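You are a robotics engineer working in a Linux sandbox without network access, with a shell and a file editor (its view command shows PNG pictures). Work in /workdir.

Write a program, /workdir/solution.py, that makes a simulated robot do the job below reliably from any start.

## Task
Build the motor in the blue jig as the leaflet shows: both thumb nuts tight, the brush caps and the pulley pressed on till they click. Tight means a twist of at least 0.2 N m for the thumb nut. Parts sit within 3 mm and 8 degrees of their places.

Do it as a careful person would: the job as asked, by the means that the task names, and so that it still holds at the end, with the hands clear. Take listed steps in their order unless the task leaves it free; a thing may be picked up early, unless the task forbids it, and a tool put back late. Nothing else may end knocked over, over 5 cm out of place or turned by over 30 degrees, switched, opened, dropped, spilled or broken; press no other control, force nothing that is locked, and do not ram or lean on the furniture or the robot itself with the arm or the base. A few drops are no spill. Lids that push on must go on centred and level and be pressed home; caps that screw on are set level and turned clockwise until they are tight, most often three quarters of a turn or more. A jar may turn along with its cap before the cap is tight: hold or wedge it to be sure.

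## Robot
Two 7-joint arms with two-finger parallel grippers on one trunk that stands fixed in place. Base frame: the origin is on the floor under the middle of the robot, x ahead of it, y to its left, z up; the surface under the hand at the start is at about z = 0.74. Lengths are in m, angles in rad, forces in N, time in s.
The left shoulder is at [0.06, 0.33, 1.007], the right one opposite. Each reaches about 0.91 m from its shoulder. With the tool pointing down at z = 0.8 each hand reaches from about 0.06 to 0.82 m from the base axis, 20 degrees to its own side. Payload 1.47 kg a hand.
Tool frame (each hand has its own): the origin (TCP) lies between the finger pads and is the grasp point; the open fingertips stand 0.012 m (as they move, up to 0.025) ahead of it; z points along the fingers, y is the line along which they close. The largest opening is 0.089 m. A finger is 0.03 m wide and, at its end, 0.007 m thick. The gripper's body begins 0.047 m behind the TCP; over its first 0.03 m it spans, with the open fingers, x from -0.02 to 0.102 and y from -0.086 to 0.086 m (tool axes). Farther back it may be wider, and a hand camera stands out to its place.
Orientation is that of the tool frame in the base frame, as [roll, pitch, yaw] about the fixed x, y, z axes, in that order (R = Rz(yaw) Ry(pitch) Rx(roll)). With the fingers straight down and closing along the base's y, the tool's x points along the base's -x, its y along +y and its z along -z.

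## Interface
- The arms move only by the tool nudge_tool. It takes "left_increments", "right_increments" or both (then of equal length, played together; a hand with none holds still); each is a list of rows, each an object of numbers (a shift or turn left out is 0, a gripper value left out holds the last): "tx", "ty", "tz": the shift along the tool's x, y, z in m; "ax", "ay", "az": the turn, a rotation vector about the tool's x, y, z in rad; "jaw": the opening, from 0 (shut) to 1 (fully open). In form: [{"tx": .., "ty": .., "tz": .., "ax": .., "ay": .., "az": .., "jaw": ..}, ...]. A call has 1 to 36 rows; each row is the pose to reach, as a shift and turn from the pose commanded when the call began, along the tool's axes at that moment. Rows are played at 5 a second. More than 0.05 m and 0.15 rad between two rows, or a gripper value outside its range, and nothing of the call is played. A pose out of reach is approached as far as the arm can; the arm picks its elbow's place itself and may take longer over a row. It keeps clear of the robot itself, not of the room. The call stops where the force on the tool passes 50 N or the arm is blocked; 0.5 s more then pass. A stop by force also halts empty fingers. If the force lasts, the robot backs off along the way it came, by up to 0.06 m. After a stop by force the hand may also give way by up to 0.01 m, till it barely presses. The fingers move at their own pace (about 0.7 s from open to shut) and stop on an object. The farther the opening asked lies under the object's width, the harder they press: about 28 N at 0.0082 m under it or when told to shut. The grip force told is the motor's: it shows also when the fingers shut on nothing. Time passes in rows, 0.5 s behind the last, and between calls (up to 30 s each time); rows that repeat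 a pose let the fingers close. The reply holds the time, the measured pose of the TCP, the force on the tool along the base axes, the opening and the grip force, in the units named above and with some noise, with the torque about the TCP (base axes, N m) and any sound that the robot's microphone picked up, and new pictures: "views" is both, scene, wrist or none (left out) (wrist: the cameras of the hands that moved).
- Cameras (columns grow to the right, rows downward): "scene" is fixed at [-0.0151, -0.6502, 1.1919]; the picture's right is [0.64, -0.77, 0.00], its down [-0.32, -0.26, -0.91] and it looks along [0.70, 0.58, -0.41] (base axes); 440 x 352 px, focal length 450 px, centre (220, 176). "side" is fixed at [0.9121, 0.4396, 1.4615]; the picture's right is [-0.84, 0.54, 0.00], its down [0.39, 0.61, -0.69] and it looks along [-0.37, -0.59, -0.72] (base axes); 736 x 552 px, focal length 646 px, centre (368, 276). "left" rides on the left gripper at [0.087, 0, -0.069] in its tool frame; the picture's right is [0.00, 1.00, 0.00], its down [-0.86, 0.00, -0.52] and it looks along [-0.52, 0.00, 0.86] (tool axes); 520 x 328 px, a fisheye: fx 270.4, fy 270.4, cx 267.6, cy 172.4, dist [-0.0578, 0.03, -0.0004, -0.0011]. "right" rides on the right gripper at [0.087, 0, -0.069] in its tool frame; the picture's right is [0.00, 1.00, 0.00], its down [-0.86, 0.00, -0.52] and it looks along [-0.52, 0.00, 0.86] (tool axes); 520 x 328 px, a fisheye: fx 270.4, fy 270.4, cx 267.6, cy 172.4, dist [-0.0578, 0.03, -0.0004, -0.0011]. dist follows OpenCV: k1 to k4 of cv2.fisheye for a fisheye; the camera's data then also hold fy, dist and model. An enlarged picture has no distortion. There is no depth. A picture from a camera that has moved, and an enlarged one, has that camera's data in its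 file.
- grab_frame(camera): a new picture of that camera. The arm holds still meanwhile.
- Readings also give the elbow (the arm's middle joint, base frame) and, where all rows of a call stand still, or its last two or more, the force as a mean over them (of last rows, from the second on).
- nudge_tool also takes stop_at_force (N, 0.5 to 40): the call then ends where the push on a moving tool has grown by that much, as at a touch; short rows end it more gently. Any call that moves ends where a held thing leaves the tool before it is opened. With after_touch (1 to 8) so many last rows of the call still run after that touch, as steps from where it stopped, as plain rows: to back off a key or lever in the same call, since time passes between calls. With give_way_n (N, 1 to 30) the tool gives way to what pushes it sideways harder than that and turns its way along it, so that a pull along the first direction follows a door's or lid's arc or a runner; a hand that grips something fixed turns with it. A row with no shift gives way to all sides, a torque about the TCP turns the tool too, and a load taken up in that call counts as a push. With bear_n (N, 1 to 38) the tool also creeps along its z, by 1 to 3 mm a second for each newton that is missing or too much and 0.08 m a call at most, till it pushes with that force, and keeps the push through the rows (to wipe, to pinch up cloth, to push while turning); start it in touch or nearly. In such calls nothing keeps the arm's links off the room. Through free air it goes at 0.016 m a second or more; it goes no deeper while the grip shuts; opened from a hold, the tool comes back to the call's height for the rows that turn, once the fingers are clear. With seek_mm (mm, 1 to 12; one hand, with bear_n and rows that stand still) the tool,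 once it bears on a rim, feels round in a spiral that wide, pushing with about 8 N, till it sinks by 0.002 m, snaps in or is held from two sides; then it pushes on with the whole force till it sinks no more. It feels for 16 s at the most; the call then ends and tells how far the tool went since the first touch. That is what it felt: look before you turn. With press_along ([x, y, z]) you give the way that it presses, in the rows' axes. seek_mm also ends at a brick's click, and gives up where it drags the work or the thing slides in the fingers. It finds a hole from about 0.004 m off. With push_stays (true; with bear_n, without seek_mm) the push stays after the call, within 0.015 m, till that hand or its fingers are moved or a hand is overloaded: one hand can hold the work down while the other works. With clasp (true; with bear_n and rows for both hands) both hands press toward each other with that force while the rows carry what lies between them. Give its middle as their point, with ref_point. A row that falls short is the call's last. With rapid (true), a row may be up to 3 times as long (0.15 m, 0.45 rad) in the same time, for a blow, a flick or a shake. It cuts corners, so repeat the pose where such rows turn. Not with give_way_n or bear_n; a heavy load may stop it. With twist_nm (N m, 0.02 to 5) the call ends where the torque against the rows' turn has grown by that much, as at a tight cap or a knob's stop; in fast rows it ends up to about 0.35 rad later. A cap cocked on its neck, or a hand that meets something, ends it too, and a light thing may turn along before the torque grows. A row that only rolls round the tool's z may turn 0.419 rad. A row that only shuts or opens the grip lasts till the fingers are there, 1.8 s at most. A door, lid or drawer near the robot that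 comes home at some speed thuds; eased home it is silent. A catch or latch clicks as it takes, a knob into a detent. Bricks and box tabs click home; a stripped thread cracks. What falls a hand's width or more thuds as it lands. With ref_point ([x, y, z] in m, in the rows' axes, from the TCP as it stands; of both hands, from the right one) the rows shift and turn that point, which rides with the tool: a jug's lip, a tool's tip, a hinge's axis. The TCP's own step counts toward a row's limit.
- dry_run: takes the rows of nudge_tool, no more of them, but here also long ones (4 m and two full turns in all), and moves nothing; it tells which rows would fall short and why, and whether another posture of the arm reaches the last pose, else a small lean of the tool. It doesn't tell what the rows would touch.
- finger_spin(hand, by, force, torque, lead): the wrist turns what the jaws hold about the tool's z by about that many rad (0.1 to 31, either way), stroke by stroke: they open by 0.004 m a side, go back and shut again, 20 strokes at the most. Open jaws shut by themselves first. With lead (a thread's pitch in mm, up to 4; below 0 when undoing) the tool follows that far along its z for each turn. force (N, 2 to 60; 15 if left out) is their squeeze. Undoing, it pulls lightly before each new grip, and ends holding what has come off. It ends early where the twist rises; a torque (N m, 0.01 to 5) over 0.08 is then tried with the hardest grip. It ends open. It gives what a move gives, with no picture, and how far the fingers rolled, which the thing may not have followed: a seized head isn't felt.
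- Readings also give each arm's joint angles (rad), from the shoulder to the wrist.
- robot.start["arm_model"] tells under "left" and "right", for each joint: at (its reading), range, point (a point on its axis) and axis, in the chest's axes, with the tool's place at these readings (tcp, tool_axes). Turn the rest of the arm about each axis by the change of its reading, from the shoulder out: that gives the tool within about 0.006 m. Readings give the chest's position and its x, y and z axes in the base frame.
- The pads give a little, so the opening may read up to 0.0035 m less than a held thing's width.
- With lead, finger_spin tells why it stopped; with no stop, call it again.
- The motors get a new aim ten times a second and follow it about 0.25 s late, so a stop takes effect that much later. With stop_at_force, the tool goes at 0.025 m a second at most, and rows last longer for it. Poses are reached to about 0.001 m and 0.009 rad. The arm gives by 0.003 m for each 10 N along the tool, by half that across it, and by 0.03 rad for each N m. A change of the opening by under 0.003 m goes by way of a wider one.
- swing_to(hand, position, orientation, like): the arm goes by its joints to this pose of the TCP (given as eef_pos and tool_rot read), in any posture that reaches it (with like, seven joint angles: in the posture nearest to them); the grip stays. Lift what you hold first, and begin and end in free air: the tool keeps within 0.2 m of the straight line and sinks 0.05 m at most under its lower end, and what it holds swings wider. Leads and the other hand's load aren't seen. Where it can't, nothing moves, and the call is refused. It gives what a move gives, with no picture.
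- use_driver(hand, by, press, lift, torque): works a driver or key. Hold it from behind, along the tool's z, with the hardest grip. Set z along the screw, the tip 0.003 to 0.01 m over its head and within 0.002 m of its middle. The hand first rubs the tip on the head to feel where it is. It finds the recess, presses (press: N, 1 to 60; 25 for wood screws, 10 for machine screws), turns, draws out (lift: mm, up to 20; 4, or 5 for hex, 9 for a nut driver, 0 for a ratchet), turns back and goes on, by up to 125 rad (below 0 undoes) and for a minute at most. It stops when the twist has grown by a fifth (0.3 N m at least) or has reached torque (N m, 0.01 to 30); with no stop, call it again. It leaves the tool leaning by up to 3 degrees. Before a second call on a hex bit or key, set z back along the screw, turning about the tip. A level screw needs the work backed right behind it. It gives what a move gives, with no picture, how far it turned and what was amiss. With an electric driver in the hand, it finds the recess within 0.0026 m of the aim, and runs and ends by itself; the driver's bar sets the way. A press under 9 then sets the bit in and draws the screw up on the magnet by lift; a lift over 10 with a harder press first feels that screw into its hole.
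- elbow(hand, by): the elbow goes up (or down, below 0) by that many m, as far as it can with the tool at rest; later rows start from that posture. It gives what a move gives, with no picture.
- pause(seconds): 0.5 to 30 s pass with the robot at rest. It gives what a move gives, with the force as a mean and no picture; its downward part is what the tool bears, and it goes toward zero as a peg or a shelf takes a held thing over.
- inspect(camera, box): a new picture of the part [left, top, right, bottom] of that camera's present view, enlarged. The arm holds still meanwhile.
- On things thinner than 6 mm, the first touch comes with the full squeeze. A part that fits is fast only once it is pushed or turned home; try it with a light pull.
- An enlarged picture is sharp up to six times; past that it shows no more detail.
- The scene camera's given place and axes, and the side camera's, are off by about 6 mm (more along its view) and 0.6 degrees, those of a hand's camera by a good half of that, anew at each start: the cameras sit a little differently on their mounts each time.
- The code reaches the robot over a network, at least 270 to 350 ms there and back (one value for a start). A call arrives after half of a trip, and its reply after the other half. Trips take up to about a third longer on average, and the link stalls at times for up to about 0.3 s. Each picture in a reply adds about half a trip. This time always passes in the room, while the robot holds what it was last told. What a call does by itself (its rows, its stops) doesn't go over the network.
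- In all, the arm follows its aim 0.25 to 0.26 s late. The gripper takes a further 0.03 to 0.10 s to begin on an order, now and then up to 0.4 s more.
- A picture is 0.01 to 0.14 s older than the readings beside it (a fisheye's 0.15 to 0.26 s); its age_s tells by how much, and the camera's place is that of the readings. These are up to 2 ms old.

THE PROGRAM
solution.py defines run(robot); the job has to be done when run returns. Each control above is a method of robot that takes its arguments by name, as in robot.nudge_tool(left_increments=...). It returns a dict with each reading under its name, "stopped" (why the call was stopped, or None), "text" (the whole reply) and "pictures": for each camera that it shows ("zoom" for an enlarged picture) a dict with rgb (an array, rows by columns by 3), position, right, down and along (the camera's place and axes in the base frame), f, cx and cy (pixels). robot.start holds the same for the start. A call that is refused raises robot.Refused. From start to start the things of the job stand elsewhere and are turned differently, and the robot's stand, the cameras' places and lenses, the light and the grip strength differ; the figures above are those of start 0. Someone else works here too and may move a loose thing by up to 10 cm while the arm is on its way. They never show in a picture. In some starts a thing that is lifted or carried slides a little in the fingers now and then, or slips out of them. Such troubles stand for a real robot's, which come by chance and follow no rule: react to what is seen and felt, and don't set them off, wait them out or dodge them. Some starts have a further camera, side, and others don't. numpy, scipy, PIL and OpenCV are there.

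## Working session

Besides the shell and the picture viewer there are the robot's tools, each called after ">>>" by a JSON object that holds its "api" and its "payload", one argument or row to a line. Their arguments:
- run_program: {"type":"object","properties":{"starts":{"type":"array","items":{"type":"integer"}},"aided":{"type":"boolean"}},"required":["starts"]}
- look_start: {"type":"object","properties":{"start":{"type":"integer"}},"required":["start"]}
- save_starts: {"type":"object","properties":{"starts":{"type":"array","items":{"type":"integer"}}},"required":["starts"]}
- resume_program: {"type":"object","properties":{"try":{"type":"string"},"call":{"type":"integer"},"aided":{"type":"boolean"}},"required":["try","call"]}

Start 0 reads:
time: 0.0
left_eef_pos: [0.4526, 0.0965, 1.0036]
left_tool_rot: [-3.142, 0.0, 3.141]
left_wrist_force: [0.2, -0.3, -0.2]
left_torque: [0.01, -0.02, 0.01]
left_gripper_width: 0.0887
left_grip_force: 0.0
left_joint angles: [0.478, -0.065, 0.056, 2.007, 0.003, 1.199, -2.608]
left_elbow: [0.0884, 0.3104, 1.3028]
right_eef_pos: [0.5402, -0.3111, 0.9877]
right_tool_rot: [-3.141, 0.002, 3.141]
right_wrist_force: [0.2, -0.1, -0.7]
right_torque: [0.0, 0.02, 0.02]
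right_gripper_width: 0.0887
right_grip_force: 0.1
right_joint angles: [1.778, -0.525, -1.499, 1.927, -0.546, 1.3, -2.69]
right_elbow: [0.1422, -0.4624, 1.2631]
chest position: [0.0, 0.0002, 1.007]
chest axes: [[1.0, 0.0004, 0.0], [-0.0004, 1.0, 0.0], [0.0, 0.0, 1.0]]
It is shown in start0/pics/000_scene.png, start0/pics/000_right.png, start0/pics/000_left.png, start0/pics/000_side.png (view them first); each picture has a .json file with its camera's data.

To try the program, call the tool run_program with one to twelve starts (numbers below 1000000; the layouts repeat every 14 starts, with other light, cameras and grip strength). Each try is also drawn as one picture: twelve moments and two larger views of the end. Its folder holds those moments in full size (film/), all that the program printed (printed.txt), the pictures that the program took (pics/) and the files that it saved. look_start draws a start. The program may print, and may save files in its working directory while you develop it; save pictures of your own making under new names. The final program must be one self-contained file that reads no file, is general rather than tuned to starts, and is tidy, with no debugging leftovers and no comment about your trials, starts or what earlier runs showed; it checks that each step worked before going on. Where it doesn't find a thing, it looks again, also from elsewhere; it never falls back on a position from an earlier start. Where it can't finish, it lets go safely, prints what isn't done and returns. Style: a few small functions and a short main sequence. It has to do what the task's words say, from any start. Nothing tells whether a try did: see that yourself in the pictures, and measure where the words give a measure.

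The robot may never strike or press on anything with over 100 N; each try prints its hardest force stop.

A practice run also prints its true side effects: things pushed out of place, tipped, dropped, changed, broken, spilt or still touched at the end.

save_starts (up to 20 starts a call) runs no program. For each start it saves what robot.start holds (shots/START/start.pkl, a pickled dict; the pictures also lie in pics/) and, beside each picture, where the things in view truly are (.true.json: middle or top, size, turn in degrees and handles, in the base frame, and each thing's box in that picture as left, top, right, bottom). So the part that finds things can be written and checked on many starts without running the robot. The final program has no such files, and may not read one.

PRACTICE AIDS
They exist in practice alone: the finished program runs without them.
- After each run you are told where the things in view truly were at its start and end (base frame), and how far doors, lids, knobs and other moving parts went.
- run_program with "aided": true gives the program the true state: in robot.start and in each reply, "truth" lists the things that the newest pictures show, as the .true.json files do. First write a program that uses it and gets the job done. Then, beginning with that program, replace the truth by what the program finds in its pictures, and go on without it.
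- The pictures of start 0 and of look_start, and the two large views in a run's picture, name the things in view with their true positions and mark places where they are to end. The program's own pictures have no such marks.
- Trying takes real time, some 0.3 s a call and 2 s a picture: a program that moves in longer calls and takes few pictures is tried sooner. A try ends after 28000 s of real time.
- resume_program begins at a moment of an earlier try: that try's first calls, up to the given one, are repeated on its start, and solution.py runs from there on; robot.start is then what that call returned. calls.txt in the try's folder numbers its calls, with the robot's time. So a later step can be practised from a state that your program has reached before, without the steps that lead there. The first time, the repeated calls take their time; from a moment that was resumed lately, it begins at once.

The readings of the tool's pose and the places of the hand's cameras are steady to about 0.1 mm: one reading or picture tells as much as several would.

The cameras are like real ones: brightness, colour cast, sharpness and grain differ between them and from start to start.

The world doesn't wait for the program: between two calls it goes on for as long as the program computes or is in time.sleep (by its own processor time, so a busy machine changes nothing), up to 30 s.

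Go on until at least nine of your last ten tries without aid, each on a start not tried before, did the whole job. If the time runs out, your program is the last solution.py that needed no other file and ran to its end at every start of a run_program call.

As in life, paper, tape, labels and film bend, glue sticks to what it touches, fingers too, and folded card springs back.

```bash
cd /workdir; ls -laR . | head -50; for f in start0/pics/*.json; do echo $f; cat $f; echo; done; nproc; free -g; python3 -V
```

```text
.:
total 16
drwxr-xr-x  4 agent agent 4096 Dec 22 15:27 .
drwxr-xr-x 22 root  root  4096 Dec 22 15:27 ..
drwxr-xr-x  2 agent agent 4096 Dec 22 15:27 pics
drwxr-xr-x  3 agent agent 4096 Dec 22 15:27 start0

./pics:
total 8
drwxr-xr-x 2 agent agent 4096 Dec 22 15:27 .
drwxr-xr-x 4 agent agent 4096 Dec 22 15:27 ..

./start0:
total 12
drwxr-xr-x 3 agent agent 4096 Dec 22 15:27 .
drwxr-xr-x 4 agent agent 4096 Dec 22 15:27 ..
drwxr-xr-x 2 agent agent 4096 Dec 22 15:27 pics

./start0/pics:
total 1344
drwxr-xr-x 2 agent agent   4096 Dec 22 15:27 .
drwxr-xr-x 3 agent agent   4096 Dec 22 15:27 ..
-rw-r--r-- 1 agent agent    268 Jan  1  1970 000_left.json
-rw-r--r-- 1 agent agent 248401 Jan  1  1970 000_left.png
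-rw-r--r-- 1 agent agent    273 Jan  1  1970 000_right.json
-rw-r--r-- 1 agent agent 256056 Jan  1  1970 000_right.png
-rw-r--r-- 1 agent agent    199 Jan  1  1970 000_scene.json
-rw-r--r-- 1 agent agent 255247 Jan  1  1970 000_scene.png
-rw-r--r-- 1 agent agent    197 Jan  1  1970 000_side.json
-rw-r--r-- 1 agent agent 584808 Jan  1  1970 000_side.png
start0/pics/000_left.json
{"position": [0.3661, 0.0971, 1.0744], "right": [-0.0008, 1.0, -0.0], "down": [0.8559, 0.0007, 0.5171], "along": [0.5171, 0.0004, -0.8559], "f": 270.4, "cx": 267.6, "cy": 172.4, "fy": 270.4, "dist": [-0.0578, 0.03, -0.0004, -0.0011], "model": "fisheye", "age_s": 0.24}
start0/pics/000_right.json
{"position": [0.4524, -0.3101, 1.0575], "right": [0.0002, 1.0, -0.0005], "down": [0.8555, 0.0001, 0.5178], "along": [0.5178, -0.0005, -0.8555], "f": 270.4, "cx": 267.6, "cy": 172.4, "fy": 270.4, "dist": [-0.0578, 0.03, -0.0004, -0.0011], "model": "fisheye", "age_s": 0.208}
start0/pics/000_scene.json
{"position": [-0.0151, -0.6502, 1.1919], "right": [0.6378, -0.7702, 0.0], "down": [-0.316, -0.2617, -0.9119], "along": [0.7024, 0.5816, -0.4103], "f": 449.7, "cx": 220.0, "cy": 176.0, "age_s": 0.038}
start0/pics/000_side.json
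{"position": [0.9121, 0.4396, 1.4615], "right": [-0.8442, 0.536, 0.0], "down": [0.3855, 0.6073, -0.6947], "along": [-0.3724, -0.5865, -0.7193], "f": 645.5, "cx": 368.0, "cy": 276.0, "age_s": 0.039}
2
               total        used        free      shared  buff/cache   available
Mem:               3           0           3           0           0           3
Swap:              0           0           0
Python 3.13.15
```

View /workdir/start0/pics/000_scene.png

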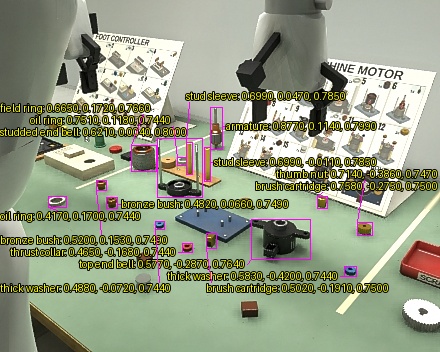

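View /workdir/start0/pics/000_right.png

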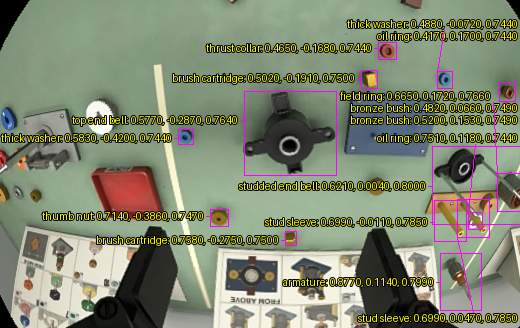

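View /workdir/start0/pics/000_left.png

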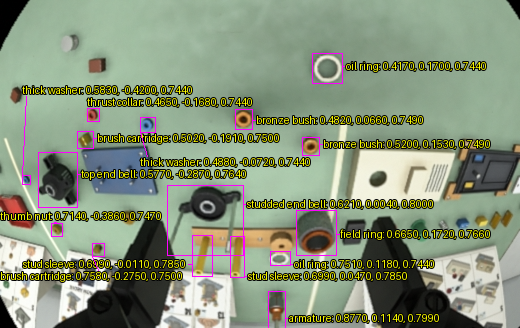

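View /workdir/start0/pics/000_side.png

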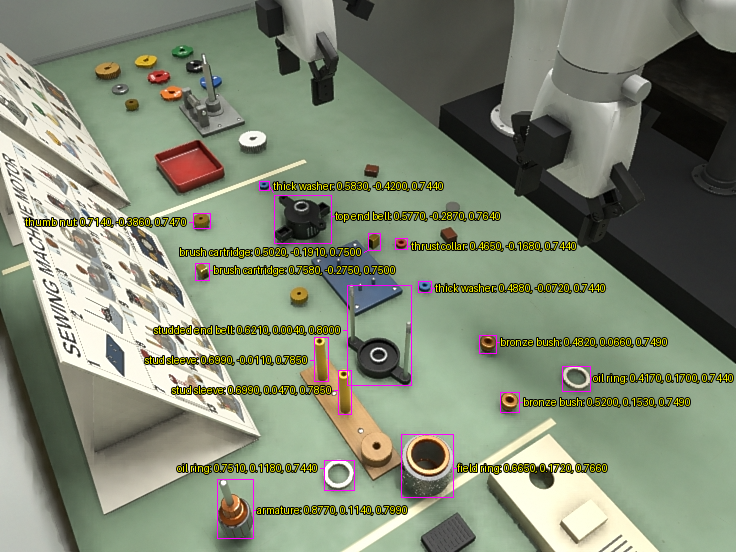

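>>> {"api": "save_starts", "payload": {
  "starts": [0,1,2,3,4,5,6,7,8,9,10,11,12,13]
}}

```text
shots/0: start.pkl, pics/000_scene.true.json, pics/000_right.true.json, pics/000_left.true.json, pics/000_side.true.json
shots/1: start.pkl, pics/000_scene.true.json, pics/000_right.true.json, pics/000_left.true.json, pics/000_side.true.json
shots/2: start.pkl, pics/000_scene.true.json, pics/000_right.true.json, pics/000_left.true.json, pics/000_side.true.json
shots/3: start.pkl, pics/000_scene.true.json, pics/000_right.true.json, pics/000_left.true.json, pics/000_side.true.json
shots/4: start.pkl, pics/000_scene.true.json, pics/000_right.true.json, pics/000_left.true.json, pics/000_side.true.json
shots/5: start.pkl, pics/000_scene.true.json, pics/000_right.true.json, pics/000_left.true.json, pics/000_side.true.json
shots/6: start.pkl, pics/000_scene.true.json, pics/000_right.true.json, pics/000_left.true.json, pics/000_side.true.json
shots/7: start.pkl, pics/000_scene.true.json, pics/000_right.true.json, pics/000_left.true.json, pics/000_side.true.json
shots/8: start.pkl, pics/000_scene.true.json, pics/000_right.true.json, pics/000_left.true.json, pics/000_side.true.json
shots/9: start.pkl, pics/000_scene.true.json, pics/000_right.true.json, pics/000_left.true.json, pics/000_side.true.json
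shots/10: start.pkl, pics/000_scene.true.json, pics/000_right.true.json, pics/000_left.true.json, pics/000_side.true.json
shots/11: start.pkl, pics/000_scene.true.json, pics/000_right.true.json, pics/000_left.true.json, pics/000_side.true.json
shots/12: start.pkl, pics/000_scene.true.json, pics/000_right.true.json, pics/000_left.true.json, pics/000_side.true.json
shots/13: start.pkl, pics/000_scene.true.json, pics/000_right.true.json, pics/000_left.true.json, pics/000_side.true.json
```

```bash
cd /workdir; ls -R shots | head -30; cat shots/0/pics/*side*.true.json; pip list 2>/dev/null
```

```text
shots:
0
1
10
11
12
13
2
3
4
5
6
7
8
9

shots/0:
pics
start.pkl

shots/0/pics:
000_left.json
000_left.png
000_left.true.json
000_right.json
000_right.png
000_right.true.json
000_scene.json
000_scene.png
000_scene.true.json
{"time_s": 0.0, "things": [{"name": "studded end bell", "centre": [0.621, 0.004, 0.8], "size": [0.108, 0.058, 0.12], "yaw": 106.0, "tilt": 0, "foot_top_z": [0.74, 0.86], "box": [347, 285, 411, 385]}, {"name": "bronze bush", "centre": [0.52, 0.153, 0.749], "size": [0.022, 0.022, 0.018], "yaw": 7.0, "tilt": 0, "foot_top_z": [0.74, 0.758], "box": [500, 392, 519, 412]}, {"name": "bronze bush", "centre": [0.482, 0.066, 0.749], "size": [0.022, 0.022, 0.018], "yaw": 126.0, "tilt": 0, "foot_top_z": [0.74, 0.758], "box": [479, 335, 496, 353]}, {"name": "oil ring", "centre": [0.417, 0.17, 0.744], "size": [0.035, 0.035, 0.008], "yaw": -154.0, "tilt": 0, "foot_top_z": [0.74, 0.748], "box": [562, 366, 590, 391]}, {"name": "oil ring", "centre": [0.751, 0.118, 0.744], "size": [0.035, 0.035, 0.008], "yaw": -72.0, "tilt": 0, "foot_top_z": [0.74, 0.748], "box": [324, 460, 354, 490]}, {"name": "field ring", "centre": [0.665, 0.172, 0.766], "size": [0.058, 0.058, 0.052], "yaw":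 -85.0, "tilt": 0, "foot_top_z": [0.74, 0.792], "box": [401, 434, 453, 497]}, {"name": "armature", "centre": [0.877, 0.114, 0.799], "size": [0.035, 0.035, 0.118], "yaw": -122.0, "tilt": 0, "foot_top_z": [0.74, 0.858], "box": [217, 479, 253, 538]}, {"name": "stud sleeve", "centre": [0.699, 0.047, 0.785], "size": [0.013, 0.013, 0.079], "yaw": -90.0, "tilt": 0, "foot_top_z": [0.746, 0.825], "box": [338, 370, 351, 414]}, {"name": "stud sleeve", "centre": [0.699, -0.011, 0.785], "size": [0.013, 0.013, 0.079], "yaw": -90.0, "tilt": 0, "foot_top_z": [0.746, 0.825], "box": [314, 337, 328, 381]}, {"name": "thrust collar", "centre": [0.465, -0.168, 0.744], "size": [0.018, 0.018, 0.008], "yaw": -73.0, "tilt": 0, "foot_top_z": [0.74, 0.748], "box": [395, 238, 407, 249]}, {"name": "top end bell", "centre": [0.577, -0.287, 0.764], "size": [0.108, 0.105, 0.049], "yaw": -77.0, "tilt": 0, "foot_top_z": [0.74, 0.789], "box": [274, 195, 331, 243]}, {"name": "thick washer", "centre": [0.583, -0.42, 0.744], "size": [0.018, 0.018, 0.008], "yaw": -113.0, "tilt": 0, "foot_top_z": [0.74, 0.748], "box": [259, 181, 269, 190]}, {"name": "brush cartridge", "centre": [0.502, -0.191, 0.75], "size": [0.012, 0.016, 0.02], "yaw": 106.0, "tilt": 0, "foot_top_z": [0.74, 0.76], "box": [368, 233, 380, 250]}, {"name": "thick washer", "centre": [0.488, -0.072, 0.744], "size": [0.018, 0.018, 0.008], "yaw": 15.0, "tilt": 0, "foot_top_z": [0.74, 0.748], "box": [418, 281, 431, 292]}, {"name": "brush cartridge", "centre": [0.758, -0.275, 0.75], "size": [0.012, 0.016, 0.02], "yaw": -170.0, "tilt": 0, "foot_top_z": [0.74, 0.76], "box": [195, 263, 209, 280]}, {"name": "thumb nut", "centre": [0.714, -0.386, 0.747], "size": [0.026, 0.026, 0.015], "yaw": 18.0, "tilt": 0, "foot_top_z": [0.74, 0.755], "box": [193, 213, 210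, 228]}]}
```

```bash
cd /workdir; cat > tr.py <<'E'
import json,glob,sys
def truth(s):
    out={}
    for f in sorted(glob.glob(f'shots/{s}/pics/*.true.json')):
        for t in json.load(open(f))['things']:
            out[(t['name'],tuple(t.get('centre',t.get('top',[]))))]=t
    return [out[k] for k in sorted(out)]
if __name__=='__main__':
  for s in sys.argv[1:]:
    print('start',s)
    for t in truth(s): print('  ',{k:v for k,v in t.items() if k!='box'})
E
python3 tr.py 0 1 2; python3 -c "
import pickle
d=pickle.load(open('shots/0/start.pkl','rb'))
for k,v in d.items():
    if k=='pictures':
        for c,p in v.items(): print(c,{a:(b if a!='rgb' else b.shape) for a,b in p.items()})
    else: print(k,v)
import numpy,scipy,cv2,PIL
print(numpy.__version__,scipy.__version__,cv2.__version__,PIL.__version__)
"; python3 -c "import torch"; python3 -c "import matplotlib"; python3 -c "import sklearn"; which gcc g++ cc
```

```text
start 0
   {'name': 'armature', 'centre': [0.877, 0.114, 0.799], 'size': [0.035, 0.035, 0.118], 'yaw': -122.0, 'tilt': 0, 'foot_top_z': [0.74, 0.858]}
   {'name': 'bronze bush', 'centre': [0.482, 0.066, 0.749], 'size': [0.022, 0.022, 0.018], 'yaw': 126.0, 'tilt': 0, 'foot_top_z': [0.74, 0.758]}
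   {'name': 'bronze bush', 'centre': [0.52, 0.153, 0.749], 'size': [0.022, 0.022, 0.018], 'yaw': 7.0, 'tilt': 0, 'foot_top_z': [0.74, 0.758]}
   {'name': 'brush cartridge', 'centre': [0.502, -0.191, 0.75], 'size': [0.012, 0.016, 0.02], 'yaw': 106.0, 'tilt': 0, 'foot_top_z': [0.74, 0.76]}
   {'name': 'brush cartridge', 'centre': [0.758, -0.275, 0.75], 'size': [0.012, 0.016, 0.02], 'yaw': -170.0, 'tilt': 0, 'foot_top_z': [0.74, 0.76]}
   {'name': 'field ring', 'centre': [0.665, 0.172, 0.766], 'size': [0.058, 0.058, 0.052], 'yaw': -85.0, 'tilt': 0, 'foot_top_z': [0.74, 0.792]}
   {'name': 'oil ring', 'centre': [0.417, 0.17, 0.744], 'size': [0.035, 0.035, 0.008], 'yaw': -154.0, 'tilt': 0, 'foot_top_z': [0.74, 0.748]}
   {'name': 'oil ring', 'centre': [0.751, 0.118, 0.744], 'size': [0.035, 0.035, 0.008], 'yaw': -72.0, 'tilt': 0, 'foot_top_z': [0.74, 0.748]}
   {'name': 'stud sleeve', 'centre': [0.699, -0.011, 0.785], 'size': [0.013, 0.013, 0.079], 'yaw': -90.0, 'tilt': 0, 'foot_top_z': [0.746, 0.825]}
   {'name': 'stud sleeve', 'centre': [0.699, 0.047, 0.785], 'size': [0.013, 0.013, 0.079], 'yaw': -90.0, 'tilt': 0, 'foot_top_z': [0.746, 0.825]}
   {'name': 'studded end bell', 'centre': [0.621, 0.004, 0.8], 'size': [0.108, 0.058, 0.12], 'yaw': 106.0, 'tilt': 0, 'foot_top_z': [0.74, 0.86]}
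   {'name': 'thick washer', 'centre': [0.488, -0.072, 0.744], 'size': [0.018, 0.018, 0.008], 'yaw': 15.0, 'tilt': 0, 'foot_top_z': [0.74, 0.748]}
   {'name': 'thick washer', 'centre': [0.583, -0.42, 0.744], 'size': [0.018, 0.018, 0.008], 'yaw': -113.0, 'tilt': 0, 'foot_top_z': [0.74, 0.748]}
   {'name': 'thrust collar', 'centre': [0.465, -0.168, 0.744], 'size': [0.018, 0.018, 0.008], 'yaw': -73.0, 'tilt': 0, 'foot_top_z': [0.74, 0.748]}
   {'name': 'thumb nut', 'centre': [0.714, -0.386, 0.747], 'size': [0.026, 0.026, 0.015], 'yaw': 18.0, 'tilt': 0, 'foot_top_z': [0.74, 0.755]}
   {'name': 'top end bell', 'centre': [0.577, -0.287, 0.764], 'size': [0.108, 0.105, 0.049], 'yaw': -77.0, 'tilt': 0, 'foot_top_z': [0.74, 0.789]}
start 1
   {'name': 'armature', 'centre': [0.536, -0.048, 0.809], 'size': [0.035, 0.035, 0.118], 'yaw': 121.0, 'tilt': 0, 'foot_top_z': [0.75, 0.868]}
   {'name': 'bronze bush', 'centre': [0.569, 0.092, 0.749], 'size': [0.022, 0.022, 0.018], 'yaw': 42.0, 'tilt': 0, 'foot_top_z': [0.74, 0.758]}
   {'name': 'bronze bush', 'centre': [0.716, 0.007, 0.749], 'size': [0.022, 0.022, 0.018], 'yaw': -77.0, 'tilt': 0, 'foot_top_z': [0.74, 0.758]}
   {'name': 'brush cartridge', 'centre': [0.613, 0.075, 0.75], 'size': [0.012, 0.016, 0.02], 'yaw': 123.0, 'tilt': 0, 'foot_top_z': [0.74, 0.76]}
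   {'name': 'brush cartridge', 'centre': [0.643, -0.241, 0.75], 'size': [0.012, 0.016, 0.02], 'yaw': 17.0, 'tilt': 0, 'foot_top_z': [0.74, 0.76]}
   {'name': 'field ring', 'centre': [0.554, 0.164, 0.766], 'size': [0.058, 0.058, 0.052], 'yaw': -122.0, 'tilt': 0, 'foot_top_z': [0.74, 0.792]}
   {'name': 'oil ring', 'centre': [0.407, 0.191, 0.744], 'size': [0.035, 0.035, 0.008], 'yaw': 176.0, 'tilt': 0, 'foot_top_z': [0.74, 0.748]}
   {'name': 'oil ring', 'centre': [0.747, -0.167, 0.744], 'size': [0.035, 0.035, 0.008], 'yaw': 29.0, 'tilt': 0, 'foot_top_z': [0.74, 0.748]}
   {'name': 'stud sleeve', 'centre': [0.699, 0.089, 0.785], 'size': [0.013, 0.013, 0.079], 'yaw': -90.0, 'tilt': 0, 'foot_top_z': [0.746, 0.825]}
   {'name': 'stud sleeve', 'centre': [0.699, 0.147, 0.785], 'size': [0.013, 0.013, 0.079], 'yaw': -90.0, 'tilt': 0, 'foot_top_z': [0.746, 0.825]}
   {'name': 'studded end bell', 'centre': [0.428, 0.032, 0.8], 'size': [0.108, 0.058, 0.12], 'yaw': 12.0, 'tilt': 0, 'foot_top_z': [0.74, 0.86]}
   {'name': 'thick washer', 'centre': [0.357, -0.341, 0.744], 'size': [0.018, 0.018, 0.008], 'yaw': -86.0, 'tilt': 0, 'foot_top_z': [0.74, 0.748]}
   {'name': 'thick washer', 'centre': [0.428, -0.037, 0.744], 'size': [0.018, 0.018, 0.008], 'yaw': -156.0, 'tilt': 0, 'foot_top_z': [0.74, 0.748]}
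   {'name': 'thrust collar', 'centre': [0.685, -0.147, 0.744], 'size': [0.018, 0.018, 0.008], 'yaw': -108.0, 'tilt': 0, 'foot_top_z': [0.74, 0.748]}
   {'name': 'thumb nut', 'centre': [0.598, -0.33, 0.747], 'size': [0.026, 0.026, 0.015], 'yaw': 64.0, 'tilt': 0, 'foot_top_z': [0.74, 0.755]}
   {'name': 'top end bell', 'centre': [0.46, -0.232, 0.764], 'size': [0.108, 0.105, 0.049], 'yaw': -61.0, 'tilt': 0, 'foot_top_z': [0.74, 0.789]}
start 2
   {'name': 'armature', 'centre': [0.75, -0.008, 0.799], 'size': [0.035, 0.035, 0.118], 'yaw': 77.0, 'tilt': 0, 'foot_top_z': [0.74, 0.858]}
   {'name': 'bronze bush', 'centre': [0.517, -0.183, 0.749], 'size': [0.022, 0.022, 0.018], 'yaw': -121.0, 'tilt': 0, 'foot_top_z': [0.74, 0.758]}
   {'name': 'bronze bush', 'centre': [0.688, -0.231, 0.749], 'size': [0.022, 0.022, 0.018], 'yaw': 60.0, 'tilt': 0, 'foot_top_z': [0.74, 0.758]}
   {'name': 'brush cartridge', 'centre': [0.443, -0.2, 0.75], 'size': [0.012, 0.016, 0.02], 'yaw': 8.0, 'tilt': 0, 'foot_top_z': [0.74, 0.76]}
   {'name': 'brush cartridge', 'centre': [0.552, -0.306, 0.75], 'size': [0.012, 0.016, 0.02], 'yaw': 82.0, 'tilt': 0, 'foot_top_z': [0.74, 0.76]}
   {'name': 'field ring', 'centre': [0.59, 0.09, 0.766], 'size': [0.058, 0.058, 0.052], 'yaw': 5.0, 'tilt': 0, 'foot_top_z': [0.74, 0.792]}
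   {'name': 'oil ring', 'centre': [0.54, 0.018, 0.744], 'size': [0.035, 0.035, 0.008], 'yaw': -86.0, 'tilt': 0, 'foot_top_z': [0.74, 0.748]}
   {'name': 'oil ring', 'centre': [0.78, 0.217, 0.744], 'size': [0.035, 0.035, 0.008], 'yaw': 147.0, 'tilt': 0, 'foot_top_z': [0.74, 0.748]}
   {'name': 'stud sleeve', 'centre': [0.699, 0.039, 0.785], 'size': [0.013, 0.013, 0.079], 'yaw': -90.0, 'tilt': 0, 'foot_top_z': [0.746, 0.825]}
   {'name': 'stud sleeve', 'centre': [0.699, 0.097, 0.785], 'size': [0.013, 0.013, 0.079], 'yaw': -90.0, 'tilt': 0, 'foot_top_z': [0.746, 0.825]}
   {'name': 'studded end bell', 'centre': [0.425, 0.087, 0.8], 'size': [0.108, 0.058, 0.12], 'yaw': 112.0, 'tilt': 0, 'foot_top_z': [0.74, 0.86]}
   {'name': 'thick washer', 'centre': [0.427, -0.398, 0.744], 'size': [0.018, 0.018, 0.008], 'yaw': -154.0, 'tilt': 0, 'foot_top_z': [0.74, 0.748]}
   {'name': 'thick washer', 'centre': [0.671, -0.061, 0.744], 'size': [0.018, 0.018, 0.008], 'yaw': -29.0, 'tilt': 0, 'foot_top_z': [0.74, 0.748]}
   {'name': 'thrust collar', 'centre': [0.619, -0.205, 0.744], 'size': [0.018, 0.018, 0.008], 'yaw': -49.0, 'tilt': 0, 'foot_top_z': [0.74, 0.748]}
   {'name': 'thumb nut', 'centre': [0.764, -0.336, 0.747], 'size': [0.026, 0.026, 0.015], 'yaw': -64.0, 'tilt': 0, 'foot_top_z': [0.74, 0.755]}
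   {'name': 'top end bell', 'centre': [0.443, -0.061, 0.764], 'size': [0.108, 0.105, 0.049], 'yaw': 77.0, 'tilt': 0, 'foot_top_z': [0.74, 0.789]}
stopped None
text time: 0.0
left_eef_pos: [0.4526, 0.0965, 1.0036]
left_tool_rot: [-3.142, 0.0, 3.141]
left_wrist_force: [0.2, -0.3, -0.2]
left_torque: [0.01, -0.02, 0.01]
left_gripper_width: 0.0887
left_grip_force: 0.0
left_joint angles: [0.478, -0.065, 0.056, 2.007, 0.003, 1.199, -2.608]
left_elbow: [0.0884, 0.3104, 1.3028]
right_eef_pos: [0.5402, -0.3111, 0.9877]
right_tool_rot: [-3.141, 0.002, 3.141]
right_wrist_force: [0.2, -0.1, -0.7]
right_torque: [0.0, 0.02, 0.02]
right_gripper_width: 0.0887
right_grip_force: 0.1
right_joint angles: [1.778, -0.525, -1.499, 1.927, -0.546, 1.3, -2.69]
right_elbow: [0.1422, -0.4624, 1.2631]
chest position: [0.0, 0.0002, 1.007]
chest axes: [[1.0, 0.0004, 0.0], [-0.0004, 1.0, 0.0], [0.0, 0.0, 1.0]]
time 0.0
left_eef_pos [0.4526, 0.0965, 1.0036]
left_tool_rot [-3.142, 0.0, 3.141]
left_wrist_force [0.2, -0.3, -0.2]
left_torque [0.01, -0.02, 0.01]
left_gripper_width 0.0887
left_grip_force 0.0
left_joint angles [0.478, -0.065, 0.056, 2.007, 0.003, 1.199, -2.608]
left_elbow [0.0884, 0.3104, 1.3028]
right_eef_pos [0.5402, -0.3111, 0.9877]
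right_tool_rot [-3.141, 0.002, 3.141]
right_wrist_force [0.2, -0.1, -0.7]
right_torque [0.0, 0.02, 0.02]
right_gripper_width 0.0887
right_grip_force 0.1
right_joint angles [1.778, -0.525, -1.499, 1.927, -0.546, 1.3, -2.69]
right_elbow [0.1422, -0.4624, 1.2631]
chest position [0.0, 0.0002, 1.007]
chest axes [[1.0, 0.0004, 0.0], [-0.0004, 1.0, 0.0], [0.0, 0.0, 1.0]]
scene {'position': array([-0.0151, -0.6502,  1.1919]), 'right': array([ 0.6378, -0.7702,  0.    ]), 'down': array([-0.316 , -0.2617, -0.9119]), 'along': array([ 0.7024,  0.5816, -0.4103]), 'f': 449.7, 'cx': 220.0, 'cy': 176.0, 'age_s': 0.038, 'rgb': (352, 440, 3)}
right {'position': array([ 0.4524, -0.3101,  1.0575]), 'right': array([ 2.e-04,  1.e+00, -5.e-04]), 'down': array([8.555e-01, 1.000e-04, 5.178e-01]), 'along': array([ 5.178e-01, -5.000e-04, -8.555e-01]), 'f': 270.4, 'cx': 267.6, 'cy': 172.4, 'fy': 270.4, 'dist': array([-0.0578,  0.03  , -0.0004, -0.0011]), 'model': 'fisheye', 'age_s': 0.208, 'rgb': (328, 520, 3)}
left {'position': array([0.3661, 0.0971, 1.0744]), 'right': array([-8.e-04,  1.e+00, -0.e+00]), 'down': array([8.559e-01, 7.000e-04, 5.171e-01]), 'along': array([ 5.171e-01,  4.000e-04, -8.559e-01]), 'f': 270.4, 'cx': 267.6, 'cy': 172.4, 'fy': 270.4, 'dist': array([-0.0578,  0.03  , -0.0004, -0.0011]), 'model': 'fisheye', 'age_s': 0.24, 'rgb': (328, 520, 3)}
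side {'position': array([0.9121, 0.4396, 1.4615]), 'right': array([-0.8442,  0.536 ,  0.    ]), 'down': array([ 0.3855,  0.6073, -0.6947]), 'along': array([-0.3724, -0.5865, -0.7193]), 'f': 645.5, 'cx': 368.0, 'cy': 276.0, 'age_s': 0.039, 'rgb': (552, 736, 3)}
arm_model {'left': {'at': [0.47857, -0.06405, 0.05655, 2.00748, 0.00384, 1.19817, -2.6077], 'range': [[-3.05433, 3.05433], [-2.02458, 2.05949], [-3.05433, 3.05433], [-0.05236, 3.15905], [-3.05433, 3.05433], [-1.65806, 3.10669], [-3.05433, 3.05433]], 'point': [[0.06, 0.33, 0.0], [0.06, 0.33, 0.0], [0.0433, 0.3386, 0.2924], [0.0884, 0.3119, 0.2958], [0.3872, 0.1351, 0.2433], [0.3872, 0.1351, 0.2433], [0.4526, 0.0964, 0.1463]], 'axis': [[0.0, 0.0, -1.0], [0.4605, 0.8876, 0.0], [0.0569, -0.0295, -0.9979], [0.5098, 0.8603, 0.0036], [-0.8019, 0.4737, 0.364], [0.5086, 0.861, 0.0], [0.0, -0.0001, 1.0]], 'slides': [False, False, False, False, False, False, False], 'tcp': [0.4526, 0.0964, -0.0035], 'tool_axes': [[-1.0, -0.0003, 0.0], [-0.0003, 1.0, 0.0001], [0.0, 0.0001, -1.0]]}, 'right': {'at': [1.77867, -0.52604, -1.49906, 1.92615, -0.54716, 1.2994, -2.68903], 'range': [[-3.05433, 3.05433], [-2.02458, 2.05949], [-3.05433, 3.05433], [-0.05236, 3.15905], [-3.05433, 3.05433], [-1.65806, 3.10669], [-3.05433, 3.05433]], 'point': [[0.06, -0.33, 0.0], [0.06, -0.33, 0.0], [0.0904, -0.474, 0.2534], [0.1409, -0.46, 0.2553], [0.4714, -0.3444, 0.2276], [0.4714, -0.3444, 0.2276], [0.5398, -0.3112, 0.1306]], 'axis': [[0.0, 0.0, 1.0], [-0.9785, -0.2064, 0.0], [0.1037, -0.4914, 0.8648], [-0.2481, 0.8292, 0.5009], [0.8669, 0.4208, -0.2671], [-0.4368, 0.8996, -0.0005], [0.001, -0.0001, -1.0]], 'slides': [False, False, False, False, False, False, False], 'tcp': [0.54, -0.3112, -0.0192], 'tool_axes': [[-1.0, 0.0006, -0.001], [0.0006, 1.0, -0.0001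], [0.001, -0.0001, -1.0]]}}
2.3.5 1.16.1 4.12.0 12.3.0Traceback (most recent call last):
  File "<string>", line 1, in <module>
    import torch
ModuleNotFoundError: No module named 'torch'
Traceback (most recent call last):
  File "<string>", line 1, in <module>
    import matplotlib
ModuleNotFoundError: No module named 'matplotlib'
Traceback (most recent call last):
  File "<string>", line 1, in <module>
    import sklearn
ModuleNotFoundError: No module named 'sklearn'
which: no gcc in (/usr/local/sbin:/usr/local/bin:/usr/sbin:/usr/bin:/sbin:/bin)
which: no g++ in (/usr/local/sbin:/usr/local/bin:/usr/sbin:/usr/bin:/sbin:/bin)
which: no cc in (/usr/local/sbin:/usr/local/bin:/usr/sbin:/usr/bin:/sbin:/bin)
```

```bash
cd /workdir; cat > solution.py <<'E'
import numpy as np
from PIL import Image
def run(robot):
    k=0
    for cam,box in [('scene',[220,50,440,226]),('scene',[225,60,335,148]),('scene',[320,60,430,148]),('scene',[215,120,325,208]),('scene',[300,130,410,218]),('side',[290,220,440,400]),('side',[250,160,400,272]),('right',[240,80,440,200])]:
        r=robot.inspect(camera=cam,box=box)
        p=r['pictures']['zoom']
        print({a:(b if a!='rgb' else b.shape) for a,b in p.items()})
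        print(r['text'])
E
```

```text
(no output)
```

>>> {"api": "run_program", "payload": {
  "starts": [0],
  "aided": true
}}

```text
start 0: the program ran to its end; ended at 4 s after 8 calls; force stops 0; side effects: none; picture: runs/002_start0/film.png
truly, at the start (base frame, m): studded end bell middle [0.621, 0.004, 0.8], turned 106.0 degrees; bronze bush middle [0.52, 0.153, 0.749], turned 7.0 degrees; bronze bush middle [0.482, 0.066, 0.749], turned 126.0 degrees; oil ring middle [0.417, 0.17, 0.744], turned -154.0 degrees; oil ring middle [0.751, 0.118, 0.744], turned -72.0 degrees; field ring middle [0.665, 0.172, 0.766], turned -85.0 degrees; armature middle [0.877, 0.114, 0.799], turned -122.0 degrees; stud sleeve middle [0.699, 0.047, 0.785], turned -90.0 degrees; stud sleeve middle [0.699, -0.011, 0.785], turned -90.0 degrees; thrust collar middle [0.465, -0.168, 0.744], turned -73.0 degrees; top end bell middle [0.577, -0.287, 0.764], turned -77.0 degrees; thick washer middle [0.583, -0.42, 0.744], turned -113.0 degrees; brush cartridge middle [0.502, -0.191, 0.75], turned 106.0 degrees; thick washer middle [0.488, -0.072, 0.744], turned 15.0 degrees; brush cartridge middle [0.758, -0.275, 0.75], turned -170.0 degrees; thumb nut middle [0.714, -0.386, 0.747], turned 18.0 degrees
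truly, at the end (base frame, m): studded end bell middle [0.621, 0.004, 0.8], turned 106.0 degrees; bronze bush middle [0.52, 0.153, 0.749], turned 7.0 degrees; bronze bush middle [0.482, 0.066, 0.749], turned 126.0 degrees; oil ring middle [0.417, 0.17, 0.744], turned -154.0 degrees; oil ring middle [0.751, 0.118, 0.744], turned -72.0 degrees; field ring middle [0.665, 0.172, 0.766], turned -85.0 degrees; armature middle [0.877, 0.114, 0.799], turned -122.0 degrees; stud sleeve middle [0.699, 0.047, 0.785], turned -90.0 degrees; stud sleeve middle [0.699, -0.011, 0.785], turned -90.0 degrees; thrust collar middle [0.465, -0.168, 0.744], turned -73.0 degrees; top end bell middle [0.577, -0.287, 0.764], turned -77.0 degrees; thick washer middle [0.583, -0.42, 0.744], turned -113.0 degrees; brush cartridge middle [0.502, -0.191, 0.75], turned 106.0 degrees; thick washer middle [0.488, -0.072, 0.744], turned 15.0 degrees; brush cartridge middle [0.758, -0.275, 0.75], turned -170.0 degrees; thumb nut middle [0.714, -0.386, 0.747], turned 18.0 degrees
{'position': array([-0.0151, -0.6502,  1.1919]), 'right': array([ 0.6378, -0.7702,  0.    ]), 'down': array([-0.316 , -0.2617, -0.9119]), 'along': array([ 0.7024,  0.5816, -0.4103]), 'f': 899.4, 'cx': 0.0, 'cy': 252.0, 'age_s': 0.024, 'rgb': (352, 440, 3)}
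2.00 times; it has an f, cx and cy of its own
{'position': array([-0.0151, -0.6502,  1.1919]), 'right': array([ 0.6378, -0.7702,  0.    ]), 'down': array([-0.316 , -0.2617, -0.9119]), 'along': array([ 0.7024,  0.5816, -0.4103]), 'f': 1798.8, 'cx': -20.0, 'cy': 464.0, 'age_s': 0.056, 'rgb': (352, 440, 3)}
4.00 times; it has an f, cx and cy of its own
{'position': array([-0.0151, -0.6502,  1.1919]), 'right': array([ 0.6378, -0.7702,  0.    ]), 'down': array([-0.316 , -0.2617, -0.9119]), 'along': array([ 0.7024,  0.5816, -0.4103]), 'f': 1798.8, 'cx': -400.0, 'cy': 464.0, 'age_s': 0.041, 'rgb': (352, 440, 3)}
4.00 times; it has an f, cx and cy of its own
{'position': array([-0.0151, -0.6502,  1.1919]), 'right': array([ 0.6378, -0.7702,  0.    ]), 'down': array([-0.316 , -0.2617, -0.9119]), 'along': array([ 0.7024,  0.5816, -0.4103]), 'f': 1798.8, 'cx': 20.0, 'cy': 224.0, 'age_s': 0.026, 'rgb': (352, 440, 3)}
4.00 times; it has an f, cx and cy of its own
{'position': array([-0.0151, -0.6502,  1.1919]), 'right': array([ 0.6378, -0.7702,  0.    ]), 'down': array([-0.316 , -0.2617, -0.9119]), 'along': array([ 0.7024,  0.5816, -0.4103]), 'f': 1798.8, 'cx': -320.0, 'cy': 184.0, 'age_s': 0.031, 'rgb': (352, 440, 3)}
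4.00 times; it has an f, cx and cy of its own
{'position': array([0.9121, 0.4396, 1.4615]), 'right': array([-0.8442,  0.536 ,  0.    ]), 'down': array([ 0.3855,  0.6073, -0.6947]), 'along': array([-0.3724, -0.5865, -0.7193]), 'f': 1979.6, 'cx': 377.2, 'cy': 171.7, 'age_s': 0.046, 'rgb': (552, 736, 3)}
3.07 times; it has an f, cx and cy of its own
{'position': array([0.9121, 0.4396, 1.4615]), 'right': array([-0.8442,  0.536 ,  0.    ]), 'down': array([ 0.3855,  0.6073, -0.6947]), 'along': array([-0.3724, -0.5865, -0.7193]), 'f': 3167.4, 'cx': 579.0, 'cy': 570.4, 'age_s': 0.051, 'rgb': (552, 736, 3)}
4.91 times; it has an f, cx and cy of its own
{'position': array([ 0.4523, -0.3104,  1.0575]), 'right': array([ 3.e-04,  1.e+00, -5.e-04]), 'down': array([0.8555, 0.    , 0.5178]), 'along': array([ 5.178e-01, -5.000e-04, -8.555e-01]), 'f': 569.9, 'cx': 60.9, 'cy': 347.9, 'age_s': 0.212, 'rgb': (520, 520, 3)}
2.11 times; it has an f, cx and cy of its own
```

```bash
cd /workdir; ls -R runs | head -60; cat runs/002_start0/calls.txt; cat > mont.py <<'E'
import sys
from PIL import Image
def mont(out,files,cols=2,scale=1):
    ims=[Image.open(f).convert('RGB') for f in files]
    ims=[i.resize((int(i.width*scale),int(i.height*scale)),Image.LANCZOS) for i in ims]
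    w=max(i.width for i in ims);h=max(i.height for i in ims)
    rows=(len(ims)+cols-1)//cols
    M=Image.new('RGB',(w*cols,h*rows))
    for k,i in enumerate(ims): M.paste(i,((k%cols)*w,(k//cols)*h))
    M.save(out)
if __name__=='__main__':
    mont(sys.argv[1],sys.argv[4:],int(sys.argv[2]),float(sys.argv[3]))
E
mkdir -p v
```

```text
runs:
002_start0

runs/002_start0:
calls.txt
film
film.png
pics
printed.txt
solution.py

runs/002_start0/film:
00_0s.png
01_0s.png
02_0s.png
03_0s.png
04_0s.png
05_0s.png
06_4s.png
07_4s.png
08_4s.png
09_4s.png
10_4s.png
11_4s.png

runs/002_start0/pics:
000_left.json
000_left.png
000_right.json
000_right.png
000_scene.json
000_scene.png
000_side.json
000_side.png
001_zoom.json
001_zoom.png
002_zoom.json
002_zoom.png
003_zoom.json
003_zoom.png
004_zoom.json
004_zoom.png
005_zoom.json
005_zoom.png
006_zoom.json
006_zoom.png
007_zoom.json
007_zoom.png
008_zoom.json
008_zoom.png
1 0.2 s inspect
2 0.7 s inspect
3 1.2 s inspect
4 1.8 s inspect
5 2.3 s inspect
6 3.0 s inspect
7 3.5 s inspect
8 4.0 s inspect
```

View /workdir/runs/002_start0/film.png

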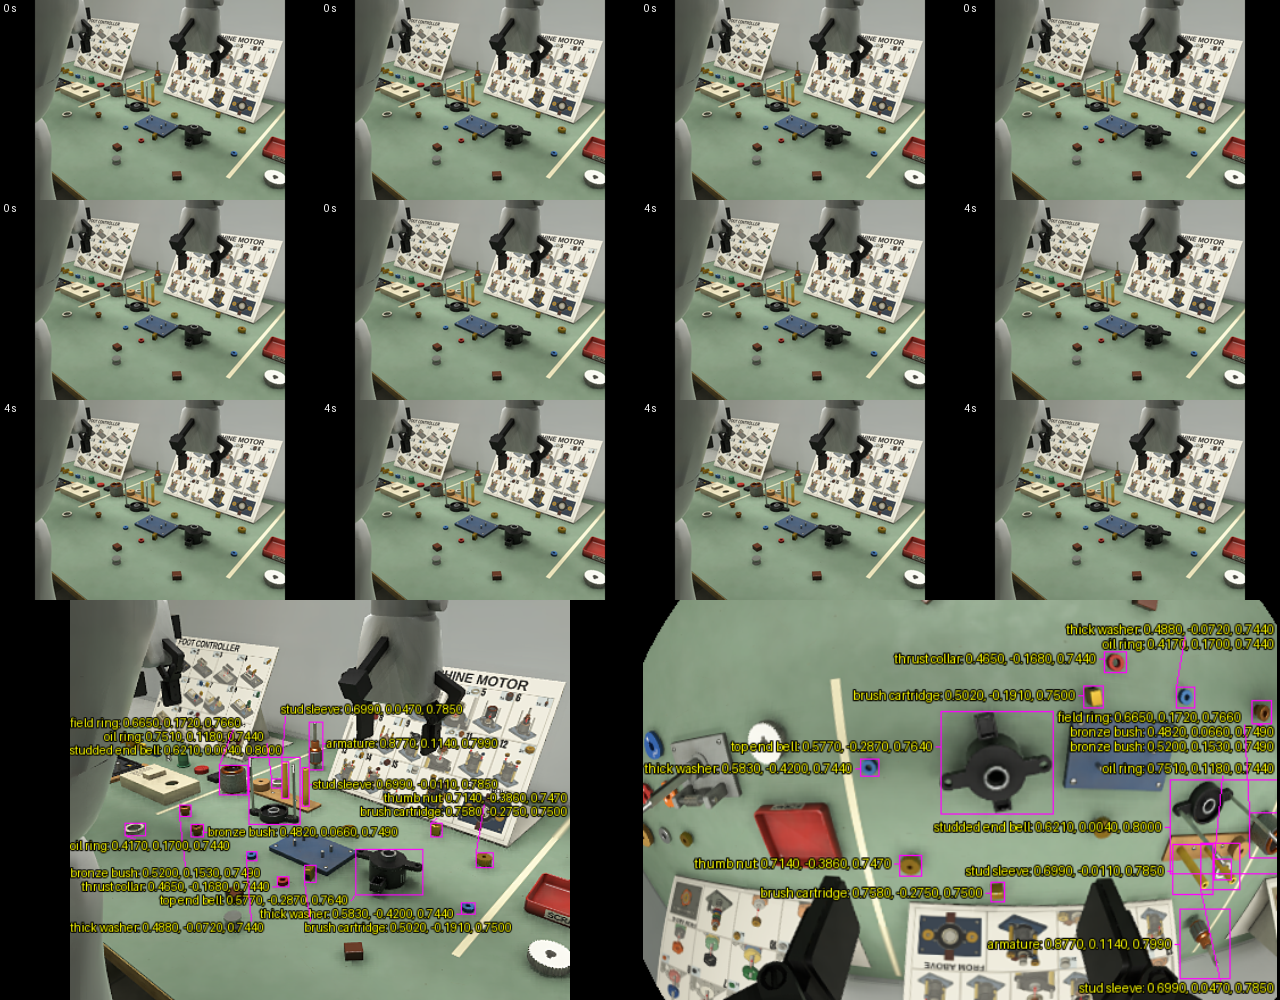

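```bash
cd /workdir; cat > lib0.py <<'E'
import numpy as np, cv2
from PIL import Image
from scipy.spatial.transform import Rotation as Rot
def Rz(a): return Rot.from_euler('z',a).as_matrix()
def Ry(a): return Rot.from_euler('y',a).as_matrix()
def Rx(a): return Rot.from_euler('x',a).as_matrix()
DOWN=np.diag([-1.,1,-1])
class Bot:
    def __init__(s,robot):
        s.r=robot; s.last=robot.start
        s.P={h:np.array(s.last[h+'_eef_pos']) for h in('left','right')}
        s.R={h:Rot.from_euler('xyz',s.last[h+'_tool_rot']).as_matrix() for h in('left','right')}
    def move(s,h,p=None,R=None,jaw=None,step=0.04,hold=1,**kw):
        p=s.P[h] if p is None else np.array(p,float); R=s.R[h] if R is None else R
        d=s.R[h].T@(p-s.P[h]); w=Rot.from_matrix(s.R[h].T@R).as_rotvec()
        n=int(max(1,np.ceil(np.linalg.norm(d)/step),np.ceil(np.linalg.norm(w)/0.14)))
        rows=[]
        for k in list(range(1,n+1))+[n]*hold:
            r=dict(zip(('tx','ty','tz','ax','ay','az'),map(float,np.r_[d,w]*k/n)))
            if jaw is not None: r['jaw']=jaw
            rows.append(r)
        s.last=s.r.nudge_tool(**{h+'_increments':rows},**kw)
        s.P[h]=p; s.R[h]=R
        print(s.last['text'])
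        return s.last
E
cat lib0.py > solution.py; cat >> solution.py <<'E'
def run(robot):
    b=Bot(robot)
    b.move('left',[0.4,0.3,1.1])
    b.move('right',[0.58,-0.2,1.12],Ry(-0.55)@DOWN,views='both')
    for box in [[220,55,440,226]]+[[x,y,x+74,y+59] for y in (75,120,165) for x in (215,265,315,365)]:
        r=robot.inspect(camera='scene',box=box)
    b.move('right',[0.62,-0.18,0.98],Ry(-0.75)@DOWN,views='both')
E
```

```text
(no output)
```

>>> {"api": "run_program", "payload": {
  "starts": [0],
  "aided": true
}}

```text
start 0: the program ran to its end; ended at 14 s after 16 calls; force stops 0; side effects: none; picture: runs/003_start0/film.png
truly, at the start (base frame, m): studded end bell middle [0.621, 0.004, 0.8], turned 106.0 degrees; bronze bush middle [0.52, 0.153, 0.749], turned 7.0 degrees; bronze bush middle [0.482, 0.066, 0.749], turned 126.0 degrees; oil ring middle [0.417, 0.17, 0.744], turned -154.0 degrees; oil ring middle [0.751, 0.118, 0.744], turned -72.0 degrees; field ring middle [0.665, 0.172, 0.766], turned -85.0 degrees; armature middle [0.877, 0.114, 0.799], turned -122.0 degrees; stud sleeve middle [0.699, 0.047, 0.785], turned -90.0 degrees; stud sleeve middle [0.699, -0.011, 0.785], turned -90.0 degrees; thrust collar middle [0.465, -0.168, 0.744], turned -73.0 degrees; top end bell middle [0.577, -0.287, 0.764], turned -77.0 degrees; thick washer middle [0.583, -0.42, 0.744], turned -113.0 degrees; brush cartridge middle [0.502, -0.191, 0.75], turned 106.0 degrees; thick washer middle [0.488, -0.072, 0.744], turned 15.0 degrees; brush cartridge middle [0.758, -0.275, 0.75], turned -170.0 degrees; thumb nut middle [0.714, -0.386, 0.747], turned 18.0 degrees
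truly, at the end (base frame, m): studded end bell middle [0.621, 0.004, 0.8], turned 106.0 degrees; bronze bush middle [0.52, 0.153, 0.749], turned 7.0 degrees; bronze bush middle [0.482, 0.066, 0.749], turned 126.0 degrees; oil ring middle [0.417, 0.17, 0.744], turned -154.0 degrees; oil ring middle [0.751, 0.118, 0.744], turned -72.0 degrees; field ring middle [0.665, 0.172, 0.766], turned -85.0 degrees; armature middle [0.877, 0.114, 0.799], turned -122.0 degrees; stud sleeve middle [0.699, 0.047, 0.785], turned -90.0 degrees; stud sleeve middle [0.699, -0.011, 0.785], turned -90.0 degrees; thrust collar middle [0.465, -0.168, 0.744], turned -73.0 degrees; top end bell middle [0.577, -0.287, 0.764], turned -77.0 degrees; thick washer middle [0.583, -0.42, 0.744], turned -113.0 degrees; brush cartridge middle [0.502, -0.191, 0.75], turned 106.0 degrees; thick washer middle [0.488, -0.072, 0.744], turned 15.0 degrees; brush cartridge middle [0.758, -0.275, 0.75], turned -170.0 degrees; thumb nut middle [0.714, -0.386, 0.747], turned 18.0 degrees
time: 2.3
left_eef_pos: [0.3993, 0.2993, 1.0989]
left_tool_rot: [-3.142, 0.0, 3.141]
left_wrist_force: [0.0, -0.9, 0.5]
left_torque: [0.01, 0.01, 0.0]
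left_gripper_width: 0.0887
left_grip_force: 0.0
left_joint angles: [0.332, -0.468, -0.182, 2.1, -0.082, 1.503, -2.967]
left_elbow: [-0.0188, 0.3625, 1.2924]
right_eef_pos: [0.5403, -0.3113, 0.9876]
right_tool_rot: [-3.141, 0.002, 3.141]
right_wrist_force: [-0.2, -0.8, 0.7]
right_torque: [-0.02, 0.02, 0.04]
right_gripper_width: 0.0887
right_grip_force: 0.0
right_joint angles: [1.78, -0.527, -1.499, 1.925, -0.548, 1.3, -2.69]
right_elbow: [0.1422, -0.4624, 1.2631]
left joints allow a turn about the tool's z of: [0.175, -6.283]
chest position: [0.0, 0.0002, 1.007]
chest axes: [[1.0, 0.0001, 0.0], [-0.0001, 1.0, 0.0], [0.0, 0.0, 1.0]]
time: 4.3
left_eef_pos: [0.3993, 0.2991, 1.099]
left_tool_rot: [-3.142, 0.0, 3.141]
left_wrist_force: [0.4, 0.5, -0.2]
left_torque: [0.0, 0.01, 0.0]
left_gripper_width: 0.0887
left_grip_force: 0.2
left_joint angles: [0.332, -0.468, -0.182, 2.1, -0.082, 1.503, -2.965]
left_elbow: [-0.0188, 0.3625, 1.2924]
right_eef_pos: [0.5799, -0.1992, 1.1213]
right_tool_rot: [3.142, 0.547, 3.14]
right_wrist_force: [0.4, 0.0, 0.3]
right_torque: [-0.02, 0.0, -0.02]
right_gripper_width: 0.0887
right_grip_force: 0.0
right_joint angles: [1.538, -0.428, -1.03, 1.969, -0.737, 0.984, -2.391]
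right_elbow: [0.1026, -0.425, 1.2844]
right joints allow a turn about the tool's z of: [5.76, -0.873]
chest position: [0.0, 0.0002, 1.007]
chest axes: [[1.0, 0.0, 0.0], [0.0, 1.0, 0.0], [0.0, 0.0, 1.0]]
time: 13.3
left_eef_pos: [0.3993, 0.2993, 1.0989]
left_tool_rot: [-3.142, 0.0, -3.14]
left_wrist_force: [0.5, -0.4, 0.9]
left_torque: [0.0, 0.03, 0.02]
left_gripper_width: 0.0887
left_grip_force: 0.1
left_joint angles: [0.332, -0.468, -0.182, 2.1, -0.082, 1.503, -2.965]
left_elbow: [-0.0188, 0.3625, 1.2924]
right_eef_pos: [0.6194, -0.1793, 0.9805]
right_tool_rot: [3.14, 0.747, 3.142]
right_wrist_force: [-0.4, -0.5, 0.1]
right_torque: [0.04, 0.01, 0.03]
right_gripper_width: 0.0887
right_grip_force: 0.0
right_joint angles: [1.599, 0.115, -1.372, 2.283, -0.557, 0.129, -2.346]
right_elbow: [0.1109, -0.2841, 1.2989]
right joints allow a turn about the tool's z of: [6.283, -0.873]
chest position: [0.0, 0.0002, 1.007]
chest axes: [[1.0, 0.0, 0.0], [0.0, 1.0, 0.0], [0.0, 0.0, 1.0]]
```

```bash
cd /workdir; ls runs/003_start0/pics/*.png; python3 mont.py v/a.png 4 1 $(ls runs/003_start0/pics/*zoom.png | tail -12);  python3 mont.py v/b.png 2 1.5 $(ls runs/003_start0/pics/*{right,scene}.png | grep -v 000_)
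```

```text
runs/003_start0/pics/000_left.png
runs/003_start0/pics/000_right.png
runs/003_start0/pics/000_scene.png
runs/003_start0/pics/000_side.png
runs/003_start0/pics/002_right.png
runs/003_start0/pics/002_scene.png
runs/003_start0/pics/003_zoom.png
runs/003_start0/pics/004_zoom.png
runs/003_start0/pics/005_zoom.png
runs/003_start0/pics/006_zoom.png
runs/003_start0/pics/007_zoom.png
runs/003_start0/pics/008_zoom.png
runs/003_start0/pics/009_zoom.png
runs/003_start0/pics/010_zoom.png
runs/003_start0/pics/011_zoom.png
runs/003_start0/pics/012_zoom.png
runs/003_start0/pics/014_zoom.png
runs/003_start0/pics/015_zoom.png
runs/003_start0/pics/016_zoom.png
runs/003_start0/pics/017_right.png
runs/003_start0/pics/017_scene.png
```

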